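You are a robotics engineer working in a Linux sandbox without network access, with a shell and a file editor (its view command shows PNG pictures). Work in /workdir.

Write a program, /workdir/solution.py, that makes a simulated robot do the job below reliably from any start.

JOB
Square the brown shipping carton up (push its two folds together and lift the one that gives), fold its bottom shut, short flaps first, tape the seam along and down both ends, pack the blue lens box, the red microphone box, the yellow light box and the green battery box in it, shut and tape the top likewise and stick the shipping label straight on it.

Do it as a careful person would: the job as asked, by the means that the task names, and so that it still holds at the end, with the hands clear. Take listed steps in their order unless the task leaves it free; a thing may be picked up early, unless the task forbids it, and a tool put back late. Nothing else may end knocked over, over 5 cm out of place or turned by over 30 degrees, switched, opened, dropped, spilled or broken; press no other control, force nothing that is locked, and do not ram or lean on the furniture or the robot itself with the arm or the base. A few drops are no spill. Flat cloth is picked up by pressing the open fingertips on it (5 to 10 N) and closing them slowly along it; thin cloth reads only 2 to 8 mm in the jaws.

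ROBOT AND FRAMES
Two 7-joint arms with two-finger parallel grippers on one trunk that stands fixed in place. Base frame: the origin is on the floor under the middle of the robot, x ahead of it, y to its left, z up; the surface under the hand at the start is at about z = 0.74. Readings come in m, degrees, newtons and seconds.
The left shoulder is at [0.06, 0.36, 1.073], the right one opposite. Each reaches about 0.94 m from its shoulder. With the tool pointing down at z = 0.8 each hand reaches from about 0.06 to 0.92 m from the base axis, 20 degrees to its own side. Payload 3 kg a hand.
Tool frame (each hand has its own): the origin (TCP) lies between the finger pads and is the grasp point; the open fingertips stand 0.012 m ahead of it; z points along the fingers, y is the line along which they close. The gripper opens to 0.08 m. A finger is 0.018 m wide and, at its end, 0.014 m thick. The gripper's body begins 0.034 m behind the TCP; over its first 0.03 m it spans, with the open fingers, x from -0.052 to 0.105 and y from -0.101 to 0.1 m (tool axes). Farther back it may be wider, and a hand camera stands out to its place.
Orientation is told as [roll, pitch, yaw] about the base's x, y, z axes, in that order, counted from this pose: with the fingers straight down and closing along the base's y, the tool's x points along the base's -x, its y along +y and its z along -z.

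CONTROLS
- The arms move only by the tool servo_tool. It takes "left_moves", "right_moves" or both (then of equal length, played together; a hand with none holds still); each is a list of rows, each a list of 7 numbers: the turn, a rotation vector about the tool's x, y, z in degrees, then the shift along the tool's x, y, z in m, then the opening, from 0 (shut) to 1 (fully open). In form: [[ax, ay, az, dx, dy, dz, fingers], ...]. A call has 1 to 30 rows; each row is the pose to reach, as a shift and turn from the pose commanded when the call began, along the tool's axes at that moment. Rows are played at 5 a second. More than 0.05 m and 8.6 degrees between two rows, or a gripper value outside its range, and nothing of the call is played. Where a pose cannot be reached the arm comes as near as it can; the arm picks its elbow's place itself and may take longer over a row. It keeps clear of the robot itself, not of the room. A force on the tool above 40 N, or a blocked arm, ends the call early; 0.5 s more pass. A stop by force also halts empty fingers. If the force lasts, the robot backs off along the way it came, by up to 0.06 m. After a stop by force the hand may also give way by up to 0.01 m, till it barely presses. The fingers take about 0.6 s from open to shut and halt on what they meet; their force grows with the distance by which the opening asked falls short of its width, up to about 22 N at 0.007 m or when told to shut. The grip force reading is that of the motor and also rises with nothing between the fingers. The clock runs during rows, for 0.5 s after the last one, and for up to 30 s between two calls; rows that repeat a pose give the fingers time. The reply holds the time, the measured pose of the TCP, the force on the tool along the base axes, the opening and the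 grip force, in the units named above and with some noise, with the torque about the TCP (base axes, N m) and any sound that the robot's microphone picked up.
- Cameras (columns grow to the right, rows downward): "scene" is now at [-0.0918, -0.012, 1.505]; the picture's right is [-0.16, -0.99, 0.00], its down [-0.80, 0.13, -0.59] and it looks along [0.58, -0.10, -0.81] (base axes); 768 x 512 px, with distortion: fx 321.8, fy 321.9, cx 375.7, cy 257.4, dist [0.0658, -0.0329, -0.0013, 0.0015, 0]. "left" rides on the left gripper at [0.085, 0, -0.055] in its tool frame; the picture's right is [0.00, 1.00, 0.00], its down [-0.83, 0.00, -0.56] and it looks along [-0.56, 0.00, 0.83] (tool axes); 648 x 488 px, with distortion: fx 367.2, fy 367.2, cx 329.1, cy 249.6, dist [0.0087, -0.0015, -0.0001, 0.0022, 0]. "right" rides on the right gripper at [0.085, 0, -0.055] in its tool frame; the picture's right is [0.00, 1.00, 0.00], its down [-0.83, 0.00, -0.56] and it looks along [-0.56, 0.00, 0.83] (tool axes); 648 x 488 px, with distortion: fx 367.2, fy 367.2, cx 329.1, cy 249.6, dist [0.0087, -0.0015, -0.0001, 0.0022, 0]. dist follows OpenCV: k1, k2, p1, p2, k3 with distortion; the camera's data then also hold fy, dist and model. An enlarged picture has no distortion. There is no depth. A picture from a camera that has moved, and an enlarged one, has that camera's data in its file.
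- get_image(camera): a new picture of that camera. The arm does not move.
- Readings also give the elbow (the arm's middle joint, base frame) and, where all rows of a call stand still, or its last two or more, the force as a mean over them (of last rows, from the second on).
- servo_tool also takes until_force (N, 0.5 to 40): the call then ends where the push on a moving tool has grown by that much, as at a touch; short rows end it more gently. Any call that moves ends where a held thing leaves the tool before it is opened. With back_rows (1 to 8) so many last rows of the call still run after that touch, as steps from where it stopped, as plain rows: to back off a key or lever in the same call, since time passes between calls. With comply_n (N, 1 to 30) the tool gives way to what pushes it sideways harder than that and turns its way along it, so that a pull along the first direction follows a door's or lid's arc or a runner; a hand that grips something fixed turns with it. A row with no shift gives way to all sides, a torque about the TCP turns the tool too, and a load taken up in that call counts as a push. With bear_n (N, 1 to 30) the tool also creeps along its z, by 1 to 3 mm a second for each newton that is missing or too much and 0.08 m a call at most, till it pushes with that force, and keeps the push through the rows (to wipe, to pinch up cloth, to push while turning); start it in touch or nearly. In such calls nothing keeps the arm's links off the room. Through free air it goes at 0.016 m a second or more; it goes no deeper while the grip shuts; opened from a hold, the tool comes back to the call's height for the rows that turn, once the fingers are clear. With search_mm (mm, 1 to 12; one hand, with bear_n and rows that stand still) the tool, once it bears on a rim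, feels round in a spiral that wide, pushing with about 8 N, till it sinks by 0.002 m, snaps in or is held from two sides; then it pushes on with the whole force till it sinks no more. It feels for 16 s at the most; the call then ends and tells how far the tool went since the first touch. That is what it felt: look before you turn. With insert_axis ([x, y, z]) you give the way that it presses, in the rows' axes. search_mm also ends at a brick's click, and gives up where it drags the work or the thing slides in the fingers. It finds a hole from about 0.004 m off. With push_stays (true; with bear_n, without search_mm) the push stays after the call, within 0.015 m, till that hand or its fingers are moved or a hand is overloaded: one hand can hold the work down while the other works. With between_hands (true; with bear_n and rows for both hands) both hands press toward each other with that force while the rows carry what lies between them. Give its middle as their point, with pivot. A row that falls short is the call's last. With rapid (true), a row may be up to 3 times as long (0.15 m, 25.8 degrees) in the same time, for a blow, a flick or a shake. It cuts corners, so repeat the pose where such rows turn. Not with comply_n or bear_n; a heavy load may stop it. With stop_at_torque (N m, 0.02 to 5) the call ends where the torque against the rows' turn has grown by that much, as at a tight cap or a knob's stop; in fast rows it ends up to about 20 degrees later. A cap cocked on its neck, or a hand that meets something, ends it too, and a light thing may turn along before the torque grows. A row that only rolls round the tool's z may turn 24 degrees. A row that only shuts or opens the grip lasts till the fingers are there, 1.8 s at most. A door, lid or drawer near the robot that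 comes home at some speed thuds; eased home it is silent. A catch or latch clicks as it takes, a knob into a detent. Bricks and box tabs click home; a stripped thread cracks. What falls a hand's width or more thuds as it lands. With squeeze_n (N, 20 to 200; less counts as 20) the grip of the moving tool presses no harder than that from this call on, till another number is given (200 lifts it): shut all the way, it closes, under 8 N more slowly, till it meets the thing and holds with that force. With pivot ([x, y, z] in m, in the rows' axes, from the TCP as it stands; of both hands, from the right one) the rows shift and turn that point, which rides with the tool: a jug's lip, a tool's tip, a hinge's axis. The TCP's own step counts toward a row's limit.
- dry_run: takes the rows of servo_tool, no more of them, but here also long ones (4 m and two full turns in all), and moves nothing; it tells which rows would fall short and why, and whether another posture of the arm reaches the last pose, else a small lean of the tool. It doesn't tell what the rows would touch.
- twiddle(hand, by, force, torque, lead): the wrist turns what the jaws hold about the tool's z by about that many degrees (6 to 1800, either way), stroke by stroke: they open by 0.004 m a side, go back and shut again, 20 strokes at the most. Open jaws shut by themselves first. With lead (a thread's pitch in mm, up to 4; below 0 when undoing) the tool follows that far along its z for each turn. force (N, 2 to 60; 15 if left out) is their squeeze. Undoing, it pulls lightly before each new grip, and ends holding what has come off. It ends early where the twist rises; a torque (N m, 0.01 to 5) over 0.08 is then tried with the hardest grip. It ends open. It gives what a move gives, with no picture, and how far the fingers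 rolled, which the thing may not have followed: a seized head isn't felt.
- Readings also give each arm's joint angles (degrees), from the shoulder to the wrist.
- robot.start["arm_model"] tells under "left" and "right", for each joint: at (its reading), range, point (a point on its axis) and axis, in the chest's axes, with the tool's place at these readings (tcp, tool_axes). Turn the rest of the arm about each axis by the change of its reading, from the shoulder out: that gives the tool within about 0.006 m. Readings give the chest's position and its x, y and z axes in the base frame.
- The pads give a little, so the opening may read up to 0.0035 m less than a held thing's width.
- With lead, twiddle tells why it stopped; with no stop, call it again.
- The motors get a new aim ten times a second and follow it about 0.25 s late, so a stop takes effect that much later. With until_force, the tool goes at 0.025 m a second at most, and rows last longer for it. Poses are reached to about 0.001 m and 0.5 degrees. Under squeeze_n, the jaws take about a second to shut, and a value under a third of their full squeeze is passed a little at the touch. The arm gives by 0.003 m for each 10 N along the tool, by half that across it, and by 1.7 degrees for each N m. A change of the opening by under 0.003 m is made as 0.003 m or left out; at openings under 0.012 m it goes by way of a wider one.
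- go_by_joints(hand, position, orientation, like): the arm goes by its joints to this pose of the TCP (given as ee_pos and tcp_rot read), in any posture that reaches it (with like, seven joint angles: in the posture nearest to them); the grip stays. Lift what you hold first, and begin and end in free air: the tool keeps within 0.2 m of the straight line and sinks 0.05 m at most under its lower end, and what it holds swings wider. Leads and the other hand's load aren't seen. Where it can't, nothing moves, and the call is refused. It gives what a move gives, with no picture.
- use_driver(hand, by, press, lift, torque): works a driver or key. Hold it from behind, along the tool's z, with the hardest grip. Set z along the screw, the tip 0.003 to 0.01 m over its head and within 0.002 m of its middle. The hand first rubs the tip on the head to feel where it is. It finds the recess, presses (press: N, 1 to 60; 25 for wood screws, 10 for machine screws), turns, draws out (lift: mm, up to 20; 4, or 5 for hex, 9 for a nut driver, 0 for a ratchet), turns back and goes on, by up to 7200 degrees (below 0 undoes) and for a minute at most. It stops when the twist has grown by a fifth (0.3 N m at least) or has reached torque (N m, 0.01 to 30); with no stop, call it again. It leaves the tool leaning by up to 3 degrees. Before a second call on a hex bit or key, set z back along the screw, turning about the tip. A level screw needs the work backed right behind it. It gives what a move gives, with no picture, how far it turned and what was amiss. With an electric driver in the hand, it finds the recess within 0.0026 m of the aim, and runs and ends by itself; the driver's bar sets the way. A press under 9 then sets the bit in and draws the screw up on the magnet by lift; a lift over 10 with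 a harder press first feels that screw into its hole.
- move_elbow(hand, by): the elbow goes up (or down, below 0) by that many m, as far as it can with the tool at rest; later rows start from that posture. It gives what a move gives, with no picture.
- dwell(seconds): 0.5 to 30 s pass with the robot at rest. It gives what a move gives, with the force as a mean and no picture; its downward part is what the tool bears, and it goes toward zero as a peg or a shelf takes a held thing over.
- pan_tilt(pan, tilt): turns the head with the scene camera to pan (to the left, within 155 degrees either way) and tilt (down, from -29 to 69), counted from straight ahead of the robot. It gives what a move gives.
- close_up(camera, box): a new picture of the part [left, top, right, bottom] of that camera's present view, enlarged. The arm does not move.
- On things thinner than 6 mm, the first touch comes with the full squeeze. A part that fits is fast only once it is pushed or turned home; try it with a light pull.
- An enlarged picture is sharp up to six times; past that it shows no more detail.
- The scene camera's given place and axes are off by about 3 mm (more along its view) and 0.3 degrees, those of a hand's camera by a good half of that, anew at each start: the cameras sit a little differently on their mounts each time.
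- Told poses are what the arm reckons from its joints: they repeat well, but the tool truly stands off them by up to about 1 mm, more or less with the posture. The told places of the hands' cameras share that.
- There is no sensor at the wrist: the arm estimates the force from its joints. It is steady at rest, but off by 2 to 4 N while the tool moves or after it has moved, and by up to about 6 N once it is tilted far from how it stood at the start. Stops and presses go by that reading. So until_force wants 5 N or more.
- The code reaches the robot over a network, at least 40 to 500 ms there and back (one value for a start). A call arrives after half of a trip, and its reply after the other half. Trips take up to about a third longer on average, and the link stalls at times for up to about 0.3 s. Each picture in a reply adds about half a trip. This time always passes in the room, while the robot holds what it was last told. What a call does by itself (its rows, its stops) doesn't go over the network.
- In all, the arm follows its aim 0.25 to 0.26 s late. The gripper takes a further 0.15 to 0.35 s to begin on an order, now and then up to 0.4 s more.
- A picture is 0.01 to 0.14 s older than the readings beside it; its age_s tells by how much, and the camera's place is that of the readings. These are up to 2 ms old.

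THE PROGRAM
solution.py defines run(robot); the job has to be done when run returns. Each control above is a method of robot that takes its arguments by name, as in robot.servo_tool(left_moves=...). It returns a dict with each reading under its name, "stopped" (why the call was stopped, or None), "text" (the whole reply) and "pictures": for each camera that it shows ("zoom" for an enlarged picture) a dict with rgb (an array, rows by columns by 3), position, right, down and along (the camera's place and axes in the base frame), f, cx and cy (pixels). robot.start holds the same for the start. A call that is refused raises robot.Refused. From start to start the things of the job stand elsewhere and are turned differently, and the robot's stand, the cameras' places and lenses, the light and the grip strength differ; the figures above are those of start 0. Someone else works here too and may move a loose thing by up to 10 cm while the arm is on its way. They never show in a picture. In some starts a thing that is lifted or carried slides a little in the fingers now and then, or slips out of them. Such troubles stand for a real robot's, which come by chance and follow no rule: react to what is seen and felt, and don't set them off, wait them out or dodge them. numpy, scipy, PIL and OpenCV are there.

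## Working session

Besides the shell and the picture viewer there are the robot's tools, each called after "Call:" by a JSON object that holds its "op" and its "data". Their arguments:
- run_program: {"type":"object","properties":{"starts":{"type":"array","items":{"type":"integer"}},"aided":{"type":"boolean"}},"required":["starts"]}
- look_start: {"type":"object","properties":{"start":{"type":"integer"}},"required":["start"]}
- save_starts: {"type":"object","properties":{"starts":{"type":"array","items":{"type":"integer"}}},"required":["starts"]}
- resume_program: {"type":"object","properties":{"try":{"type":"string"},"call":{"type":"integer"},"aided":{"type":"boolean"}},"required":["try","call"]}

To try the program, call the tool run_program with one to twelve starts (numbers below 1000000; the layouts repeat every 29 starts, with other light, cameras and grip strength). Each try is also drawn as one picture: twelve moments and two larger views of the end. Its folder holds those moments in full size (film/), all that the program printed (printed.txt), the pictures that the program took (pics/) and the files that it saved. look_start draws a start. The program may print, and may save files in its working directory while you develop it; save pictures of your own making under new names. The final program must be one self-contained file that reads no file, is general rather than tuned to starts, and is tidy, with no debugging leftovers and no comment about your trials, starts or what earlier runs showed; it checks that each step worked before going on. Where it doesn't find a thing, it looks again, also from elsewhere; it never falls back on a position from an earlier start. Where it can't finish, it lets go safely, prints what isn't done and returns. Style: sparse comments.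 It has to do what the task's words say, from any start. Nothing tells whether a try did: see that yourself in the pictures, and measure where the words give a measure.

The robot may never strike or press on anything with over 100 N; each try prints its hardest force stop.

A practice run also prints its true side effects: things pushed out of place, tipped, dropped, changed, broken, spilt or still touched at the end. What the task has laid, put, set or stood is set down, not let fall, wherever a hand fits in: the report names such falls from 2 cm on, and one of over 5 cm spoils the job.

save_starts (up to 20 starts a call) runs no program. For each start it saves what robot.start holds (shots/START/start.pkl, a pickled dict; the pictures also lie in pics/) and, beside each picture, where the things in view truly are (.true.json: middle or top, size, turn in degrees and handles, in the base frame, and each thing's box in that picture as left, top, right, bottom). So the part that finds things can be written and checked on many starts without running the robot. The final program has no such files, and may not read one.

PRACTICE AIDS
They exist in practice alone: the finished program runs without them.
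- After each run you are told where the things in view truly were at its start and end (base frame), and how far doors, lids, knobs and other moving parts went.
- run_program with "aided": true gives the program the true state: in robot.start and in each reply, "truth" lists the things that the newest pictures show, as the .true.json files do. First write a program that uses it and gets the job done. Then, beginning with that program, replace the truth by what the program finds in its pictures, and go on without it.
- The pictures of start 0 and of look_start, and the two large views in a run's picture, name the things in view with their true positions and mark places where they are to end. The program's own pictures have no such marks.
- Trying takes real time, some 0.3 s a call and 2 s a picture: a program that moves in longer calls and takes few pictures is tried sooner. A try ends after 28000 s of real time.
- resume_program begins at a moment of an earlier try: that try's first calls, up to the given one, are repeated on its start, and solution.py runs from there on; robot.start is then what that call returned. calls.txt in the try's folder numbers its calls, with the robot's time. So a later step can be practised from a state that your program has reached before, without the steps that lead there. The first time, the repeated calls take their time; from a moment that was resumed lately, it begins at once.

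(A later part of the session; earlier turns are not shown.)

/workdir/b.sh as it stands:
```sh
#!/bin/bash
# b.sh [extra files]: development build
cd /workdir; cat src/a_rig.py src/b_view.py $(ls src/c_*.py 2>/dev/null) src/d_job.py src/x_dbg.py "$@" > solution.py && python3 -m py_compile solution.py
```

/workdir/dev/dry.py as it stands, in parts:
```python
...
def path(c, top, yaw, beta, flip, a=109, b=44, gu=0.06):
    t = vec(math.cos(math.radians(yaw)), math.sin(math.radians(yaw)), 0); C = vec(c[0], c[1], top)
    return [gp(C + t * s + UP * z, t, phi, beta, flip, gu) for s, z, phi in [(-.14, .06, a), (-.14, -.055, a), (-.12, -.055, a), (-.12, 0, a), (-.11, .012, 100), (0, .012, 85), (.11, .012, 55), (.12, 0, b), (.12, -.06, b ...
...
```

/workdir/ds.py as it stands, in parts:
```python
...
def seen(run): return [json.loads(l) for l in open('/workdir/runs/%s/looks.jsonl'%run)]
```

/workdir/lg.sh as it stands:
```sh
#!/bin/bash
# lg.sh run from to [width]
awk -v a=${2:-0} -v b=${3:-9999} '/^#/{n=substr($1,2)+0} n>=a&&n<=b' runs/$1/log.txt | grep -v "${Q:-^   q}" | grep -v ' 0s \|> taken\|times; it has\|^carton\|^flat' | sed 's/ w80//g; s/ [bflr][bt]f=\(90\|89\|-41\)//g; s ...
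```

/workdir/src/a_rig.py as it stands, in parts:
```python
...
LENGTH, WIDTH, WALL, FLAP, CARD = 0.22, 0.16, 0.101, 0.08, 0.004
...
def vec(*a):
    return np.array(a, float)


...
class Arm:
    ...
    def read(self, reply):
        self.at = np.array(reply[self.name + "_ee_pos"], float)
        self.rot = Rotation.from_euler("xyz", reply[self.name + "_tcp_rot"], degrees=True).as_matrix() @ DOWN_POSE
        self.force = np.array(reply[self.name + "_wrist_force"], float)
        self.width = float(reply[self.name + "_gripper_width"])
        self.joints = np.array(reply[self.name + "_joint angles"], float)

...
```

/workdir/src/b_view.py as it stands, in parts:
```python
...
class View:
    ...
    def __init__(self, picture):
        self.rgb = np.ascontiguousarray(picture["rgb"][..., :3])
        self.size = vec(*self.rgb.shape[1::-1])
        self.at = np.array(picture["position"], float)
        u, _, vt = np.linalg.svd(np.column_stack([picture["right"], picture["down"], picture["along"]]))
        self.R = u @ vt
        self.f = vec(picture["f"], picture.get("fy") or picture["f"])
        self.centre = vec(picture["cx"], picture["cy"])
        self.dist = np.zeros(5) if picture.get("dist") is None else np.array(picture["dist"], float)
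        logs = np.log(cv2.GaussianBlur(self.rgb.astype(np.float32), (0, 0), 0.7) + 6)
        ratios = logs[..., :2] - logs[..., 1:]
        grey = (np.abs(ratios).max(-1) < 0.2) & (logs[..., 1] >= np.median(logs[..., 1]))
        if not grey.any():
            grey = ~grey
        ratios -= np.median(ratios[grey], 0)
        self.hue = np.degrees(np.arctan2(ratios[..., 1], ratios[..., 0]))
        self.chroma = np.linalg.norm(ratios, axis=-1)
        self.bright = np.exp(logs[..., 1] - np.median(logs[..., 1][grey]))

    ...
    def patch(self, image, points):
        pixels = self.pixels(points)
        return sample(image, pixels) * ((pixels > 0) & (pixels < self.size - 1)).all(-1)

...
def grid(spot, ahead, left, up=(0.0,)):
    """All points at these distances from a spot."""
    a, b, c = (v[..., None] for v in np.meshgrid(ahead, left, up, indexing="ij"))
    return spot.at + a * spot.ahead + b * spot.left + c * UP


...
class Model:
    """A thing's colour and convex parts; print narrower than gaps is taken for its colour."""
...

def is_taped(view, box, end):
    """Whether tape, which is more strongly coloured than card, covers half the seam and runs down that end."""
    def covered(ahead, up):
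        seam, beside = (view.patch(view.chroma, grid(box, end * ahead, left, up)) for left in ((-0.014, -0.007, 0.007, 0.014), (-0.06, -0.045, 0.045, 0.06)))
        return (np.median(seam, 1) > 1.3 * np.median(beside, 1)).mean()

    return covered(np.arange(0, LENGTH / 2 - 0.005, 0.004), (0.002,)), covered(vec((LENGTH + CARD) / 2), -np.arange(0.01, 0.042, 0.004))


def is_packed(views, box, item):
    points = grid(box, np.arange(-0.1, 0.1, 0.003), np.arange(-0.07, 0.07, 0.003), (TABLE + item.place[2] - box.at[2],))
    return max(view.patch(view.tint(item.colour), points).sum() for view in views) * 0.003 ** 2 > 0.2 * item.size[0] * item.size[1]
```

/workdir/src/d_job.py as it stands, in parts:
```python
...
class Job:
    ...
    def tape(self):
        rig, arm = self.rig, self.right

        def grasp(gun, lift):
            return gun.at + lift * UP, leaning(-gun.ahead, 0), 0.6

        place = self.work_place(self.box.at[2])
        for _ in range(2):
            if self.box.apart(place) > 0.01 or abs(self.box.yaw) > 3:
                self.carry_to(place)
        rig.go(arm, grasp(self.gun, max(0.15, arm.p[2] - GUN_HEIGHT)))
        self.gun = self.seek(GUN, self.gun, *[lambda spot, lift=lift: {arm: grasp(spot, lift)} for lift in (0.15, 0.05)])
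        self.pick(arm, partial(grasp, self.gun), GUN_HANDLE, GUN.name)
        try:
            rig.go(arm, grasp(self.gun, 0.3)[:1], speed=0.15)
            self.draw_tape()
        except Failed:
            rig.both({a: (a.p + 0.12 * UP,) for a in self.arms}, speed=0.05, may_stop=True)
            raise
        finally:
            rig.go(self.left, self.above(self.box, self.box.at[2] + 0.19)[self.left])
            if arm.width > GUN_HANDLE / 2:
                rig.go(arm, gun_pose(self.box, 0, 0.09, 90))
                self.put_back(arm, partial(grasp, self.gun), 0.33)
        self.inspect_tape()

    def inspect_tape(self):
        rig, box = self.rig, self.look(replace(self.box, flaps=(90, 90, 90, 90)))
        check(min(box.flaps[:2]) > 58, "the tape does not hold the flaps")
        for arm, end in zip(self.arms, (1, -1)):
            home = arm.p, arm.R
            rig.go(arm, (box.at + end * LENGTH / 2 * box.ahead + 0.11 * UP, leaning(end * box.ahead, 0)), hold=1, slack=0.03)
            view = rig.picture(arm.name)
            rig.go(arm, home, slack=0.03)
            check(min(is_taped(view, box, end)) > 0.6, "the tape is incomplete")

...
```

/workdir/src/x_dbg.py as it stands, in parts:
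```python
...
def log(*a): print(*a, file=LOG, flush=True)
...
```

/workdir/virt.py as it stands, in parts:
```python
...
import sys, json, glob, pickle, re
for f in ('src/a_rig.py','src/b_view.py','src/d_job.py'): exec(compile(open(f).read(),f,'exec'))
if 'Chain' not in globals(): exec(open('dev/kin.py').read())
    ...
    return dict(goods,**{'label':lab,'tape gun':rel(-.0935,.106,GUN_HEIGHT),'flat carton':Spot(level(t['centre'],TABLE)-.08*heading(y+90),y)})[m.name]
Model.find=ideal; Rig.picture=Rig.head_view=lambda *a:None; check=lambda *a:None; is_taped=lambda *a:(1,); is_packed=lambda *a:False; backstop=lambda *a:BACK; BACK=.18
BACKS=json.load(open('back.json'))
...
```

```bash
cd /workdir; python3 - <<'E'
s=open('src/b_view.py').read()
s=s.replace("        self.hue = np.degrees","        self.redness = ratios[..., 0]\n        self.hue = np.degrees")
a=s.index("def is_taped"); b=s.index("def is_packed")
s=s[:a]+'''def tape_cover(view, box, end):
    """How much of half the seam and of the wall under its end is covered; tape is redder than card."""
    def cover(ahead, up):
        seam, beside = (np.median(view.patch(view.redness, grid(box, end * ahead, left, up)), 1)
                        for left in ((-0.014, -0.007, 0.007, 0.014), (-0.05, -0.04, 0.04, 0.05)))
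        return (seam - beside > 0.035).mean()

    return cover(np.arange(0, LENGTH / 2 - 0.005, 0.004), (0.002,)), cover(vec((LENGTH + CARD) / 2), -np.arange(0.012, 0.05, 0.004))


'''+s[b:]
open('src/b_view.py','w').write(s)
E
sed -i 's/is_taped/tape_cover/g' src/d_job.py src/x_dbg.py virt.py; sed -i 's/end)) > 0.6, "the tape/end)) > 0.75, "the tape/' src/d_job.py; ./b.sh
```

```text
(no output)
```

Call:
{"op": "run_program", "data": {"starts": [60,63,69,78], "aided": true}}

```text
start 60: the program ran to its end; ended at 332 s after 198 calls; force stops 0; side effects: none; picture: runs/049_start60/film.png
truly, at the start (base frame, m): brown shipping carton middle [0.672, 0.062, 0.742], turned -89.0 degrees; blue lens box middle [0.708, 0.387, 0.766], turned -86.0 degrees; brown shipping carton inside top [0.627, 0.061, 0.823], turned -89.0 degrees; red microphone box middle [0.682, 0.299, 0.76], turned -2.0 degrees; yellow light box middle [0.575, 0.389, 0.759], turned 3.0 degrees; green battery box middle [0.558, 0.299, 0.758], turned -5.0 degrees; shipping label middle [0.7, -0.397, 0.825], turned -90.0 degrees; shallow goods tray middle [0.63, 0.345, 0.747], turned -90.0 degrees; brown shipping carton back bottom flap middle [0.585, -0.1, 0.751], turned to 0.0 degrees (shut 90.0, open 0.0); brown shipping carton right bottom flap middle [0.589, -0.13, 0.745], turned to -0.0 degrees (shut 90.0, open 0.0); brown shipping carton front bottom flap middle [0.581, 0.06, 0.742], turned to 0.0 degrees (shut 90.0, open 0.0); brown shipping carton left bottom flap middle [0.584, 0.09, 0.748], turned to 0.0 degrees (shut 90.0, open 0.0); brown shipping carton back wall middle [0.676, -0.098, 0.751], turned to 178.0 degrees (shut 90.0, open 0.0); brown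 shipping carton left wall middle [0.671, 0.092, 0.748], turned to 2.0 degrees (shut 90.0, open 0.0); red tape gun middle [0.639, -0.273, 0.779], turned 0.0 degrees; brown shipping carton back top flap middle [0.767, -0.096, 0.751], turned to 0.0 degrees (shut 90.0, open 0.0)
truly, at the end (base frame, m): brown shipping carton middle [0.354, 0.149, 0.074], turned -22.0 degrees; blue lens box middle [0.708, 0.387, 0.766], turned -86.0 degrees; red microphone box middle [0.682, 0.299, 0.76], turned -2.0 degrees; yellow light box middle [0.575, 0.389, 0.759], turned 3.0 degrees; green battery box middle [0.558, 0.299, 0.758], turned -5.0 degrees; shipping label middle [0.7, -0.397, 0.825], turned -90.0 degrees
truly, parts that move: brown shipping carton back bottom flap turns from 90 (shut) to 0 (open) degrees: 0 at the start, 0 to 90.4 on the way, 90.4 at the end; brown shipping carton right bottom flap turns from 90 (shut) to 0 (open) degrees: -0 at the start, -0 to 172 on the way, 92.7 at the end; brown shipping carton front bottom flap turns from 90 (shut) to 0 (open) degrees: 0 at the start, 0 to 90.4 on the way, 90.4 at the end; brown shipping carton left bottom flap turns from 90 (shut) to 0 (open) degrees: 0 at the start, 0 to 172 on the way, 94.1 at the end; brown shipping carton back wall turns from 90 (shut) to 0 (open) degrees: 178 at the start, 45 to 178 on the way, 92.4 at the end; brown shipping carton left wall turns from 90 (shut) to 0 (open) degrees: 2 at the start, 2 to 135 on the way, 87.6 at the end; brown shipping carton back top flap turns from 90 (shut) to 0 (open) degrees: 0 at the start, 0 to 0.7 on the way, 0.5 at the end; brown shipping carton right top flap turns from 90 (shut) to 0 (open) degrees: -0 at the start, -0 to 0.1 on the way, 0.1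 at the end
failed: the carton was not found
failed: the carton was not found
failed: the carton was not found
Stopped: the carton was not found. Not done: taping the bottom, turning the carton over, opening the top, packing the blue lens box, packing the red microphone box, packing the yellow light box, packing the green battery box, folding the top shut, taping the top, laying the label on, pressing the label down.

start 63: the program ran to its end; ended at 455 s after 204 calls; force stops 0; side effects: none; picture: runs/049_start63/film.png
truly, at the start (base frame, m): brown shipping carton middle [0.648, 0.053, 0.742], turned -108.0 degrees; blue lens box middle [0.758, 0.337, 0.766], turned -86.0 degrees; brown shipping carton inside top [0.606, 0.066, 0.823], turned -108.0 degrees; red microphone box middle [0.732, 0.249, 0.76], turned -2.0 degrees; yellow light box middle [0.625, 0.339, 0.759], turned 3.0 degrees; green battery box middle [0.608, 0.249, 0.758], turned -5.0 degrees; shipping label middle [0.75, -0.447, 0.825], turned -90.0 degrees; brown shipping carton back bottom flap middle [0.513, -0.072, 0.751], turned to 0.0 degrees (shut 90.0, open 0.0); brown shipping carton back wall middle [0.6, -0.099, 0.751], turned to 178.0 degrees (shut 90.0, open 0.0); brown shipping carton back top flap middle [0.687, -0.127, 0.751], turned to 0.0 degrees (shut 90.0, open 0.0); shallow goods tray middle [0.68, 0.295, 0.747], turned -90.0 degrees; brown shipping carton front bottom flap middle [0.561, 0.081, 0.742], turned to 0.0 degrees (shut 90.0, open 0.0); brown shipping carton left bottom flap middle [0.574, 0.108, 0.748], turned to 0.0 degrees (shut 90.0, open 0.0); brown shipping carton left wall middle [0.658, 0.081, 0.748], turned to 2.0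 degrees (shut 90.0, open 0.0); brown shipping carton front top flap middle [0.735, 0.025, 0.742], turned to 0.0 degrees (shut 90.0, open 0.0); brown shipping carton left top flap middle [0.741, 0.055, 0.748], turned to 0.0 degrees (shut 90.0, open 0.0)
truly, at the end (base frame, m): brown shipping carton middle [0.546, 0.112, 0.871], turned -179.0 degrees; blue lens box middle [0.758, 0.337, 0.766], turned -86.0 degrees; brown shipping carton inside top [0.548, 0.03, 0.916], turned -179.0 degrees; red microphone box middle [0.732, 0.249, 0.76], turned -2.0 degrees; yellow light box middle [0.625, 0.339, 0.759], turned 3.0 degrees; green battery box middle [0.608, 0.249, 0.758], turned -5.0 degrees; shipping label middle [0.75, -0.447, 0.825], turned -90.0 degrees; brown shipping carton back bottom flap middle [0.543, -0.011, 0.922], turned to 90.3 degrees (shut 90.0, open 0.0); brown shipping carton front bottom flap middle [0.547, 0.071, 0.922], turned to 90.4 degrees (shut 90.0, open 0.0); brown shipping carton back wall middle [0.543, -0.052, 0.871], turned to 92.1 degrees (shut 90.0, open 0.0); brown shipping carton right bottom flap middle [0.474, 0.028, 0.917], turned to 92.1 degrees (shut 90.0, open 0.0); brown shipping carton left bottom flap middle [0.616, 0.033, 0.915], turned to 93.9 degrees (shut 90.0, open 0.0); brown shipping carton right wall middle [0.433, 0.028, 0.871], turned to 87.9 degrees (shut 90.0, open 0.0); brown shipping carton left wall middle [0.657, 0.032, 0.871], turned to 87.9 degrees (shut 90.0, open 0.0); brown shipping carton front top flap middle [0.546, 0.111, 0.78], turned to 0.9 degrees (shut 90.0, open 0.0); brown shipping carton back top flap middle [0.543, -0.051, 0.78], turned to 1.1 degrees (shut 90.0, open 0.0)
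truly, parts that move: brown shipping carton back bottom flap turns from 90 (shut) to 0 (open) degrees: 0 at the start, 0 to 90.4 on the way, 90.3 at the end; brown shipping carton back wall turns from 90 (shut) to 0 (open) degrees: 178 at the start, 45 to 178 on the way, 92.1 at the end; brown shipping carton back top flap turns from 90 (shut) to 0 (open) degrees: 0 at the start, 0 to 2.2 on the way, 1.1 at the end; brown shipping carton front bottom flap turns from 90 (shut) to 0 (open) degrees: 0 at the start, 0 to 90.4 on the way, 90.4 at the end; brown shipping carton left bottom flap turns from 90 (shut) to 0 (open) degrees: 0 at the start, 0 to 172 on the way, 93.9 at the end; brown shipping carton left wall turns from 90 (shut) to 0 (open) degrees: 2 at the start, 2 to 135 on the way, 87.9 at the end; brown shipping carton front top flap turns from 90 (shut) to 0 (open) degrees: 0 at the start, 0 to 1.4 on the way, 0.9 at the end; brown shipping carton left top flap turns from 90 (shut) to 0 (open) degrees: 0 at the start, 0 to 0 on the way, 0 at the end
failed: the tape is incomplete
failed: the tape is incomplete
failed: the tape is incomplete
Stopped: the tape is incomplete. Not done: taping the bottom, turning the carton over, opening the top, packing the blue lens box, packing the red microphone box, packing the yellow light box, packing the green battery box, folding the top shut, taping the top, laying the label on, pressing the label down.

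start 69: the program ran to its end; ended at 281 s after 167 calls; force stops 1, the hardest at 45 N; side effects: gear carton right top is still touched; picture: runs/049_start69/film.png
truly, at the start (base frame, m): brown shipping carton middle [0.458, 0.138, 0.742], turned -101.0 degrees; blue lens box middle [0.565, 0.414, 0.766], turned -87.0 degrees; brown shipping carton inside top [0.414, 0.147, 0.823], turned -101.0 degrees; red microphone box middle [0.538, 0.327, 0.76], turned -3.0 degrees; yellow light box middle [0.432, 0.418, 0.759], turned 2.0 degrees; green battery box middle [0.414, 0.328, 0.758], turned -6.0 degrees; shipping label middle [0.548, -0.37, 0.825], turned -91.0 degrees; brown shipping carton back top flap middle [0.518, -0.036, 0.751], turned to 0.0 degrees (shut 90.0, open 0.0); brown shipping carton back wall middle [0.428, -0.019, 0.751], turned to 178.0 degrees (shut 90.0, open 0.0); brown shipping carton back bottom flap middle [0.338, -0.002, 0.751], turned to 0.0 degrees (shut 90.0, open 0.0); brown shipping carton front top flap middle [0.548, 0.121, 0.742], turned to 0.0 degrees (shut 90.0, open 0.0); brown shipping carton left top flap middle [0.55, 0.152, 0.748], turned to 0.0 degrees (shut 90.0, open 0.0); brown shipping carton left wall middle [0.464, 0.168, 0.748], turned to 2.0 degrees (shut 90.0, open 0.0); shallow goods tray middle [0.487, 0.373, 0.747], turned -91.0 degrees; brown shipping carton front bottom flap middle [0.368, 0.155, 0.742], turned to 0.0 degrees (shut 90.0, open 0.0); brown shipping carton left bottom flap middle [0.378, 0.184, 0.748], turned to 0.0 degrees (shut 90.0, open 0.0)
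truly, at the end (base frame, m): brown shipping carton middle [0.209, 0.119, 0.853], turned -177.0 degrees; blue lens box middle [0.565, 0.414, 0.766], turned -87.0 degrees; brown shipping carton inside top [0.18, 0.037, 0.888], turned -177.0 degrees; red microphone box middle [0.538, 0.327, 0.76], turned -3.0 degrees; yellow light box middle [0.432, 0.418, 0.759], turned 2.0 degrees; green battery box middle [0.414, 0.328, 0.758], turned -6.0 degrees; shipping label middle [0.548, -0.37, 0.825], turned -91.0 degrees; label feeder middle [0.574, -0.37, 0.787], turned -91.0 degrees; shallow goods tray middle [0.487, 0.373, 0.747], turned -91.0 degrees
truly, parts that move: brown shipping carton back top flap turns from 90 (shut) to 0 (open) degrees: 0 at the start, 0 to 0.7 on the way, 0.2 at the end; brown shipping carton back wall turns from 90 (shut) to 0 (open) degrees: 178 at the start, 45 to 178 on the way, 92.4 at the end; brown shipping carton back bottom flap turns from 90 (shut) to 0 (open) degrees: 0 at the start, 0 to 90.3 on the way, 90.2 at the end; brown shipping carton front top flap turns from 90 (shut) to 0 (open) degrees: 0 at the start, 0 to 1 on the way, 0.6 at the end; brown shipping carton left top flap turns from 90 (shut) to 0 (open) degrees: 0 at the start, 0 to 0 on the way, 0 at the end; brown shipping carton left wall turns from 90 (shut) to 0 (open) degrees: 2 at the start, 2 to 135 on the way, 87.6 at the end; brown shipping carton front bottom flap turns from 90 (shut) to 0 (open) degrees: 0 at the start, 0 to 90.3 on the way, 90.1 at the end; brown shipping carton left bottom flap turns from 90 (shut) to 0 (open) degrees: 0 at the start, 0 to 172 on the way, 91.5 at the end
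failed: stopped in row 19 (right hand): the force on the tool passed its limit at 45 N (the readings are from after the stop); the commanded pose is now the measured one
failed: the carton was not found
failed: the carton was not found
Stopped: the carton was not found. Not done: taping the bottom, turning the carton over, opening the top, packing the blue lens box, packing the red microphone box, packing the yellow light box, packing the green battery box, folding the top shut, taping the top, laying the label on, pressing the label down.

start 78: the program ran to its end; ended at 614 s after 300 calls; force stops 0; side effects: none; picture: runs/049_start78/film.png
truly, at the start (base frame, m): brown shipping carton middle [0.49, -0.016, 0.742], turned -76.0 degrees; blue lens box middle [0.568, 0.277, 0.766], turned -88.0 degrees; brown shipping carton inside top [0.447, -0.027, 0.823], turned -76.0 degrees; red microphone box middle [0.538, 0.19, 0.76], turned -4.0 degrees; yellow light box middle [0.435, 0.284, 0.759], turned 1.0 degrees; green battery box middle [0.414, 0.195, 0.758], turned -7.0 degrees; shipping label middle [0.53, -0.506, 0.825], turned -92.0 degrees; brown shipping carton back wall middle [0.528, -0.171, 0.751], turned to 178.0 degrees (shut 90.0, open 0.0); red tape gun middle [0.474, -0.38, 0.779], turned -2.0 degrees; brown shipping carton back bottom flap middle [0.44, -0.193, 0.751], turned to 0.0 degrees (shut 90.0, open 0.0); brown shipping carton back top flap middle [0.617, -0.15, 0.751], turned to 0.0 degrees (shut 90.0, open 0.0); shallow goods tray middle [0.488, 0.238, 0.747], turned -92.0 degrees; packing tool board middle [0.473, -0.442, 0.745], turned -92.0 degrees; label feeder middle [0.556, -0.507, 0.787], turned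 -92.0 degrees; brown shipping carton front bottom flap middle [0.401, -0.038, 0.742], turned to 0.0 degrees (shut 90.0, open 0.0); brown shipping carton front top flap middle [0.579, 0.006, 0.742], turned to 0.0 degrees (shut 90.0, open 0.0)
truly, at the end (base frame, m): brown shipping carton middle [0.515, 0.058, 0.792], turned 0.0 degrees; blue lens box middle [0.444, -0.01, 0.769], turned 177.0 degrees; brown shipping carton inside top [0.515, -0.024, 0.748], turned 0.0 degrees; red microphone box middle [0.521, -0.025, 0.759], turned -90.0 degrees; yellow light box middle [0.52, 0.007, 0.79], turned -90.0 degrees; green battery box middle [0.518, -0.063, 0.789], turned 0.0 degrees; shipping label middle [0.488, -0.064, 0.845], turned -91.0 degrees; brown shipping carton back top flap middle [0.517, -0.065, 0.843], turned to 90.1 degrees (shut 90.0, open 0.0); brown shipping carton front top flap middle [0.515, 0.017, 0.843], turned to 90.2 degrees (shut 90.0, open 0.0); brown shipping carton back wall middle [0.517, -0.106, 0.792], turned to 91.2 degrees (shut 90.0, open 0.0); brown shipping carton right top flap middle [0.587, -0.025, 0.839], turned to 89.9 degrees (shut 90.0, open 0.0); brown shipping carton left top flap middle [0.445, -0.023, 0.839], turned to 89.9 degrees (shut 90.0, open 0.0); shallow goods tray middle [0.488, 0.238, 0.747], turned -92.0 degrees; red tape gun middle [0.476, -0.38, 0.779], turned -2.0 degrees; brown shipping carton right wall middle [0.628, -0.025, 0.792], turned to 88.8 degrees (shut 90.0, open 0.0); brown shipping carton left wall middle [0.404, -0.024, 0.792], turned to 88.8 degrees (shut 90.0, open 0.0)
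truly, parts that move: brown shipping carton back wall turns from 90 (shut) to 0 (open) degrees: 178 at the start, 45 to 178 on the way, 91.2 at the end; brown shipping carton back bottom flap turns from 90 (shut) to 0 (open) degrees: 0 at the start, -1 to 90.4 on the way, 90 at the end; brown shipping carton back top flap turns from 90 (shut) to 0 (open) degrees: 0 at the start, -82.6 to 90.3 on the way, 90.1 at the end; brown shipping carton front bottom flap turns from 90 (shut) to 0 (open) degrees: 0 at the start, -1.3 to 90.4 on the way, 90 at the end; brown shipping carton front top flap turns from 90 (shut) to 0 (open) degrees: 0 at the start, -83.7 to 90.3 on the way, 90.2 at the end; brown shipping carton left wall turns from 90 (shut) to 0 (open) degrees: 2 at the start, 2 to 135 on the way, 88.8 at the end; brown shipping carton right bottom flap turns from 90 (shut) to 0 (open) degrees: -0 at the start, -0 to 172 on the way, 89.9 at the end; brown shipping carton right wall turns from 90 (shut) to 0 (open) degrees: 2 at the start, 2 to 135 on the way, 88.8 at the end
The carton is packed, taped and labelled.
```

```bash
cd /workdir; for r in 049_start60 049_start69; do echo == $r; n=$(grep -n " pick:" runs/$r/log.txt | head -1 | cut -d: -f2 | cut -d' ' -f1 | tr -d '#'); ./lg.sh $r $((n-4)) $((n+24)) 230 | sed 's/draw_tape/dt/; s/ w22//' | cut -c1-190; done; grep -E "TAPE" runs/049_start63/log.txt runs/049_start78/log.txt
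```

```text
== 049_start60
#65 124s seek:627 L[.54,.22,1.112] F[0,-1,0] R[.605,-.288,.929] F[0,0,2] w48  bbf=44 fbf=44 lbf=94 rbf=93
   SEE tape gun .94 from guess [-5. -3. -0.] err [-4.4 -.4 -.3] 
#67 126s seek:629 L[.54,.22,1.112] F[0,-1,0] R[.601,-.291,.829] F[-2,2,2] w48  bbf=44 fbf=44 lbf=94 rbf=93
   SEE tape gun .58 from guess [-4. -0.  1.] err [-8.1 -.4  .4] 
#69 130s pick:920 L[.54,.22,1.112] F[-1,-1,0] R[.597,-.291,.779] F[-2,2,2] w48  bbf=44 fbf=44 lbf=94 rbf=93
#70 132s pick:921 L[.54,.22,1.112] F[0,-1,0] R[.597,-.291,.779] F[-3,2,4]  bbf=44 fbf=44 lbf=94 rbf=93
#71 134s pick:925 L[.54,.22,1.112] F[0,0,0] R[.597,-.292,.808] F[0,0,-3]  bbf=44 fbf=44 gun[.64,-.274,.808] y0 t0 lbf=94 rbf=93
#72 136s tape:948 L[.54,.22,1.112] F[0,0,0] R[.597,-.291,1.079] F[-1,3,-5]  bbf=44 fbf=44 gun[.64,-.274,1.078] y0 t0 lbf=94 rbf=93
#73 142s dt:981 L[.515,.134,1.096] F[1,2,0] w68 R[.758,.034,1.184] F[-5,1,-7]  bbf=44 fbf=44 gun[.763,.034,1.137] y179 t90 lbf=94 rbf=93
#74 144s dt:982 L[.476,.033,1.006] F[0,1,1] w68 R[.758,.034,1.184] F[-3,3,-6]  bbf=44 fbf=44 lbf=94 rbf=93
#75 146s dt:983 L[.475,.033,.949] F[1,1,9] w68 R[.759,.034,1.184] F[-4,3,-6]  bbf=78 fbf=76 lbf=94 rbf=93
#76 148s dt:983 L[.476,.032,.94] F[0,1,12] w67 R[.758,.034,1.184] F[-4,3,-6]  bbf=88 fbf=88 lbf=94 rbf=93
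#77 149s dt:983 L[.476,.032,.938] F[-1,2,14] w67 R[.758,.034,1.184] F[-4,3,-6]  lbf=94 rbf=93
#78 150s dt:983 L[.476,.032,.938] F[-1,2,18] w67 R[.758,.034,1.184] F[-4,3,-6]  lbf=94 rbf=93
#79 153s dt:985 L[.476,.032,.938] F[0,1,18] w67 R[.758,.034,1.037] F[-4,1,-5]  gun[.762,.034,.991] y180 t90 lbf=94 rbf=93
#80 155s dt:986 L[.476,.032,.938] F[-1,2,18] w67 R[.744,.032,1.038] F[4,1,-5]  gun[.75,.032,.992] y179 t90 lbf=94 rbf=93
#81 159s dt:987 L[.476,.032,.938] F[-2,2,18] w67 R[.71,.032,1.102] F[3,2,-6] w23  gun[.725,.032,1.057] y-177 t90 lbf=94 rbf=93
   > heard: rip, rip
#82 162s dt:988 L[.475,.032,.938] F[-3,1,18] w67 R[.615,.031,1.112] F[6,2,-2] w30  gun[.65,.03,1.076] y-3 t89 lbf=94 rbf=93
   > heard: rip
#83 166s dt:989 L[.539,.123,.974] F[0,0,1] R[.612,.033,1.108] F[-4,2,-7]  C[.341,.146,.075] y-22 t85 gun[.629,.033,1.055] y-113 t89
   > heard: snap, thud
#84 168s dt:991 L[.539,.102,.944] F[-1,0,1] R[.612,.033,1.108] F[-4,2,-6]  
#85 170s dt:991 L[.54,.103,.934] F[0,-1,0] R[.612,.033,1.108] F[-3,2,-6]  gun[.629,.032,1.055] y-110 t89
#86 171s dt:991 L[.54,.103,.931] F[0,-1,1] R[.612,.033,1.108] F[-4,2,-6]  
#87 172s dt:991 L[.54,.103,.928] F[0,-1,1] R[.612,.033,1.108] F[-3,2,-6]  gun[.629,.032,1.055] y-108 t89
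#88 173s dt:991 L[.54,.103,.925] F[0,-1,1] R[.612,.033,1.108] F[-4,2,-7]  
#89 180s dt:992 L[.54,.103,.925] F[-1,-1,0] R[.341,.033,1.084] F[-2,1,-7]  gun[.389,.033,1.056] y-1 t89
#90 185s dt:993 L[.54,.103,.925] F[0,-1,0] R[.29,.033,.997] F[-4,0,-2]  gun[.344,.033,.983] y-1 t90
#91 188s dt:996 L[.54,.103,.925] F[-1,-1,0] R[.327,.033,1.031] F[-4,2,-7]  gun[.376,.033,1.002] y-1 t89
#92 191s dt:999 L[.54,.103,.925] F[0,-1,0] R[.359,.033,1.158] F[-4,3,-8]  gun[.397,.033,1.117] y-2 t89
#93 192s dt:1000 L[.54,.103,.975] F[0,-1,1] R[.359,.033,1.158] F[-4,3,-7]  
== 049_start69
#67 114s seek:627 L[.54,.22,1.112] F[1,-2,2] R[.454,-.264,.929] F[0,-1,2] w48  bbf=43 fbf=43 lbf=92
   SEE tape gun .94 from guess [-3.  3. -0.] err [-3.6  1.   .1] 
#69 115s seek:629 L[.54,.22,1.112] F[1,0,2] R[.451,-.26,.829] F[0,-1,3] w48  bbf=43 fbf=43 lbf=92
   SEE tape gun .83 from guess [-0. -0. -0.] err [-3.9  1.   0. ] 
#71 118s pick:920 L[.54,.22,1.112] F[2,0,1] R[.452,-.261,.779] F[1,0,4] w48  bbf=43 fbf=43 lbf=92
#72 120s pick:921 L[.54,.22,1.112] F[2,0,1] R[.452,-.261,.779] F[1,-1,4]  bbf=43 fbf=43 lbf=92
#73 121s pick:925 L[.54,.22,1.112] F[1,0,1] R[.451,-.261,.808] F[1,0,-3]  bbf=43 fbf=43 gun[.488,-.245,.808] y-1 t0 lbf=92
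#74 123s tape:948 L[.54,.22,1.112] F[2,-2,2] R[.451,-.262,1.079] F[2,-1,-1]  bbf=43 fbf=43 gun[.489,-.245,1.079] y-1 t0 lbf=92
#75 129s dt:981 L[.517,.131,1.096] F[1,2,0] w68 R[.759,.028,1.185] F[1,0,-4]  bbf=43 fbf=43 gun[.765,.029,1.144] y179 t90 lbf=92
#76 131s dt:982 L[.476,.031,1.006] F[1,0,2] w68 R[.759,.029,1.184] F[1,1,-3]  bbf=43 fbf=43 lbf=92
#77 132s dt:983 L[.476,.03,.949] F[1,2,10] w68 R[.759,.029,1.184] F[1,1,-2]  bbf=76 fbf=76 lbf=92
#78 134s dt:983 L[.476,.03,.94] F[0,0,11] w67 R[.759,.029,1.184] F[1,1,-2]  bbf=86 fbf=87 lbf=92
#79 135s dt:983 L[.476,.03,.938] F[-1,0,11] w67 R[.759,.029,1.184] F[1,1,-2]  lbf=92
#80 136s dt:983 L[.476,.03,.937] F[-1,-1,15] w67 R[.758,.029,1.184] F[1,1,-2]  lbf=92
#81 139s dt:985 L[.476,.03,.937] F[-1,0,15] w67 R[.759,.03,1.037] F[1,2,-3]  gun[.764,.03,.996] y179 t90 lbf=92
#82 141s dt:986 L[.476,.03,.937] F[-2,-1,16] w67 R[.743,.028,1.038] F[8,1,-4]  gun[.751,.029,.997] y178 t90 lbf=92
   > heard: rip
#83 144s dt:987 L[.476,.03,.937] F[-2,-1,15] w67 R[.711,.029,1.103] F[8,0,-2]  gun[.725,.029,1.064] y174 t91 lbf=92
   > heard: rip, rip
#84 148s dt:988 L[.476,.03,.937] F[-1,-1,15] w67 R[.615,.029,1.112] F[10,-1,5] w30  gun[.647,.029,1.082] y0 t90 lbf=92
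#85 152s dt:989 L[.541,.12,.973] F[-1,-1,2] R[.612,.03,1.108] F[3,-1,-3]  C[.212,.117,.854] y-177 t88 gun[.629,.031,1.062] y109 t90 lbf=92 leaflet[.864,.077,.873] y-92 t0
   > heard: snap
#86 153s dt:991 L[.541,.1,.944] F[0,-1,3] R[.611,.031,1.108] F[2,-1,-3]  gun[.629,.031,1.062] y107 t90 lbf=92
#87 155s dt:991 L[.54,.099,.934] F[-1,-2,2] R[.612,.03,1.108] F[1,-1,-4]  lbf=92
#88 156s dt:991 L[.54,.099,.931] F[-1,-2,2] R[.612,.03,1.108] F[2,-1,-4]  gun[.629,.031,1.062] y105 t90 lbf=92
#89 157s dt:991 L[.541,.1,.928] F[-1,0,2] R[.612,.03,1.108] F[2,-1,-4]  lbf=92
#90 158s dt:991 L[.54,.1,.924] F[0,-2,2] R[.611,.031,1.108] F[1,-1,-4]  gun[.629,.031,1.062] y103 t90 lbf=92
#91 164s dt:992 L[.54,.1,.925] F[1,-1,2] R[.341,.031,1.084] F[2,1,-5]  gun[.385,.032,1.061] y0 t90 lbf=92
#92 169s dt:993 L[.541,.1,.925] F[1,-1,1] R[.294,.034,1.026] F[3,4,-3]  C[.22,.118,.857] y-177 t89 gun[.341,.033,1.013] y-3 t87 lbf=92
   > stopped in row 19 (right hand): the force on the tool passed its limit at 45 N
   FAILED stopped in row 19 (right hand): the force on the tool passed its limit at 45 N
#93 172s tape:951 L[.54,.1,1.045] F[-1,-1,2] R[.292,.033,1.147] F[2,0,-2]  C[.217,.118,.856] y-177 t89 gun[.339,.032,1.134] y-3 t87 lbf=92
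#94 173s tape:954 L[.54,.221,1.112] F[0,-1,3] R[.292,.033,1.147] F[3,0,-5]  lbf=92
#95 176s tape:956 L[.54,.221,1.112] F[1,-1,2] R[.569,.03,1.194] F[3,1,-3]  C[.214,.118,.855] y-177 t89 gun[.587,.03,1.149] y47 t91 lbf=92
runs/049_start63/log.txt:   TAPE [1. 1.]
runs/049_start63/log.txt:   TAPE [0.44 1.  ]
runs/049_start63/log.txt:   TAPE [1. 1.]
runs/049_start63/log.txt:   TAPE [0.44 1.  ]
runs/049_start63/log.txt:   TAPE [1. 1.]
runs/049_start63/log.txt:   TAPE [0.48 1.  ]
runs/049_start78/log.txt:   TAPE [1. 1.]
runs/049_start78/log.txt:   TAPE [1. 1.]
runs/049_start78/log.txt:   TAPE [1. 1.]
runs/049_start78/log.txt:   TAPE [1. 1.]
```

```bash
cd /workdir; cat >> ds.py <<'E'
def picfile(run):
    """map from log call number to picture file"""
    fs=[f for f in sorted(glob.glob('/workdir/runs/%s/pics/*.png'%run)) if '/000_' not in f]
    ns=[int(m) for m in re.findall(r'^#(\d+) \S+ ', open('/workdir/runs/%s/log.txt'%run).read(), re.M)]
    return fs,ns
E
python3 - <<'E'
exec(open('/workdir/ds.py').read())
for run in ('049_start60','049_start63'):
    fs,ns=picfile(run); print([os.path.basename(f)[:-4] for f in fs][:26]); print([(d['kind'][:4],[p[0] for p in d['pics']]) for d in seen(run)][5:20])
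E
grep -n "get_image\|close_up" runs/049_start63/calls.txt | head -20 | cut -c1-50 | tr '\n' ';'; head -12 runs/049_start63/calls.txt | cut -c1-80
```

```text
['005_scene', '006_zoom', '010_right', '012_left', '013_right', '023_left', '024_right', '048_left', '049_right', '059_left', '060_right', '067_left', '068_right', '079_left', '080_right', '084_right', '086_right', '128_left', '129_right', '134_scene', '135_zoom', '137_left', '138_right', '142_scene', '143_zoom', '145_left']
[('gree', [6]), ('labe', [9]), ('flat', [11, 12]), ('flat', [20, 21]), ('cart', [38, 39]), ('cart', [46, 47]), ('cart', [52, 53]), ('cart', [62, 63]), ('tape', [66]), ('tape', [68]), ('cart', [102, 103]), ('cart', [108]), ('cart', [110, 111]), ('cart', [116]), ('cart', [118, 119])]
['005_scene', '006_zoom', '010_right', '012_left', '013_right', '026_left', '027_right', '051_left', '052_right', '062_left', '063_right', '070_left', '071_right', '082_left', '083_right', '087_right', '089_right', '128_left', '129_right', '132_left', '135_right', '140_left', '141_right', '144_right', '146_right', '183_left']
[('gree', [6]), ('labe', [9]), ('flat', [11, 12]), ('flat', [22, 23]), ('cart', [41, 42]), ('cart', [49, 50]), ('cart', [55, 56]), ('cart', [65, 66]), ('tape', [69]), ('tape', [71]), ('cart', [102, 103]), ('cart', [112, 113]), ('tape', [116]), ('tape', [118]), ('cart', [149, 150])]
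4:4 6.4 s get_image;5:5 6.9 s close_up;8:8 12.7 s get_image;10:10 16.4 s get_image;11:11 16.9 s get_image;21:21 32.6 s get_image;22:22 33.0 s get_image;40:40 76.1 s get_image;41:41 76.6 s get_image;48:48 95.9 s get_image;49:49 96.3 s get_image;54:54 106.3 s get_image;55:55 106.8 s get_image;64:64 123.5 s get_image;65:65 123.9 s get_image;68:68 129.8 s get_image;70:70 131.8 s get_image;101:101 216.7 s get_image;102:102 217.1 s get_image;104:104 221.3 s get_image;1 1.5 s servo_tool
2 4.9 s servo_tool
3 6.2 s pan_tilt
4 6.4 s get_image
5 6.9 s close_up
6 10.4 s servo_tool
7 12.5 s go_by_joints
8 12.7 s get_image
9 16.1 s servo_tool
10 16.4 s get_image
11 16.9 s get_image
12 19.1 s servo_tool
```

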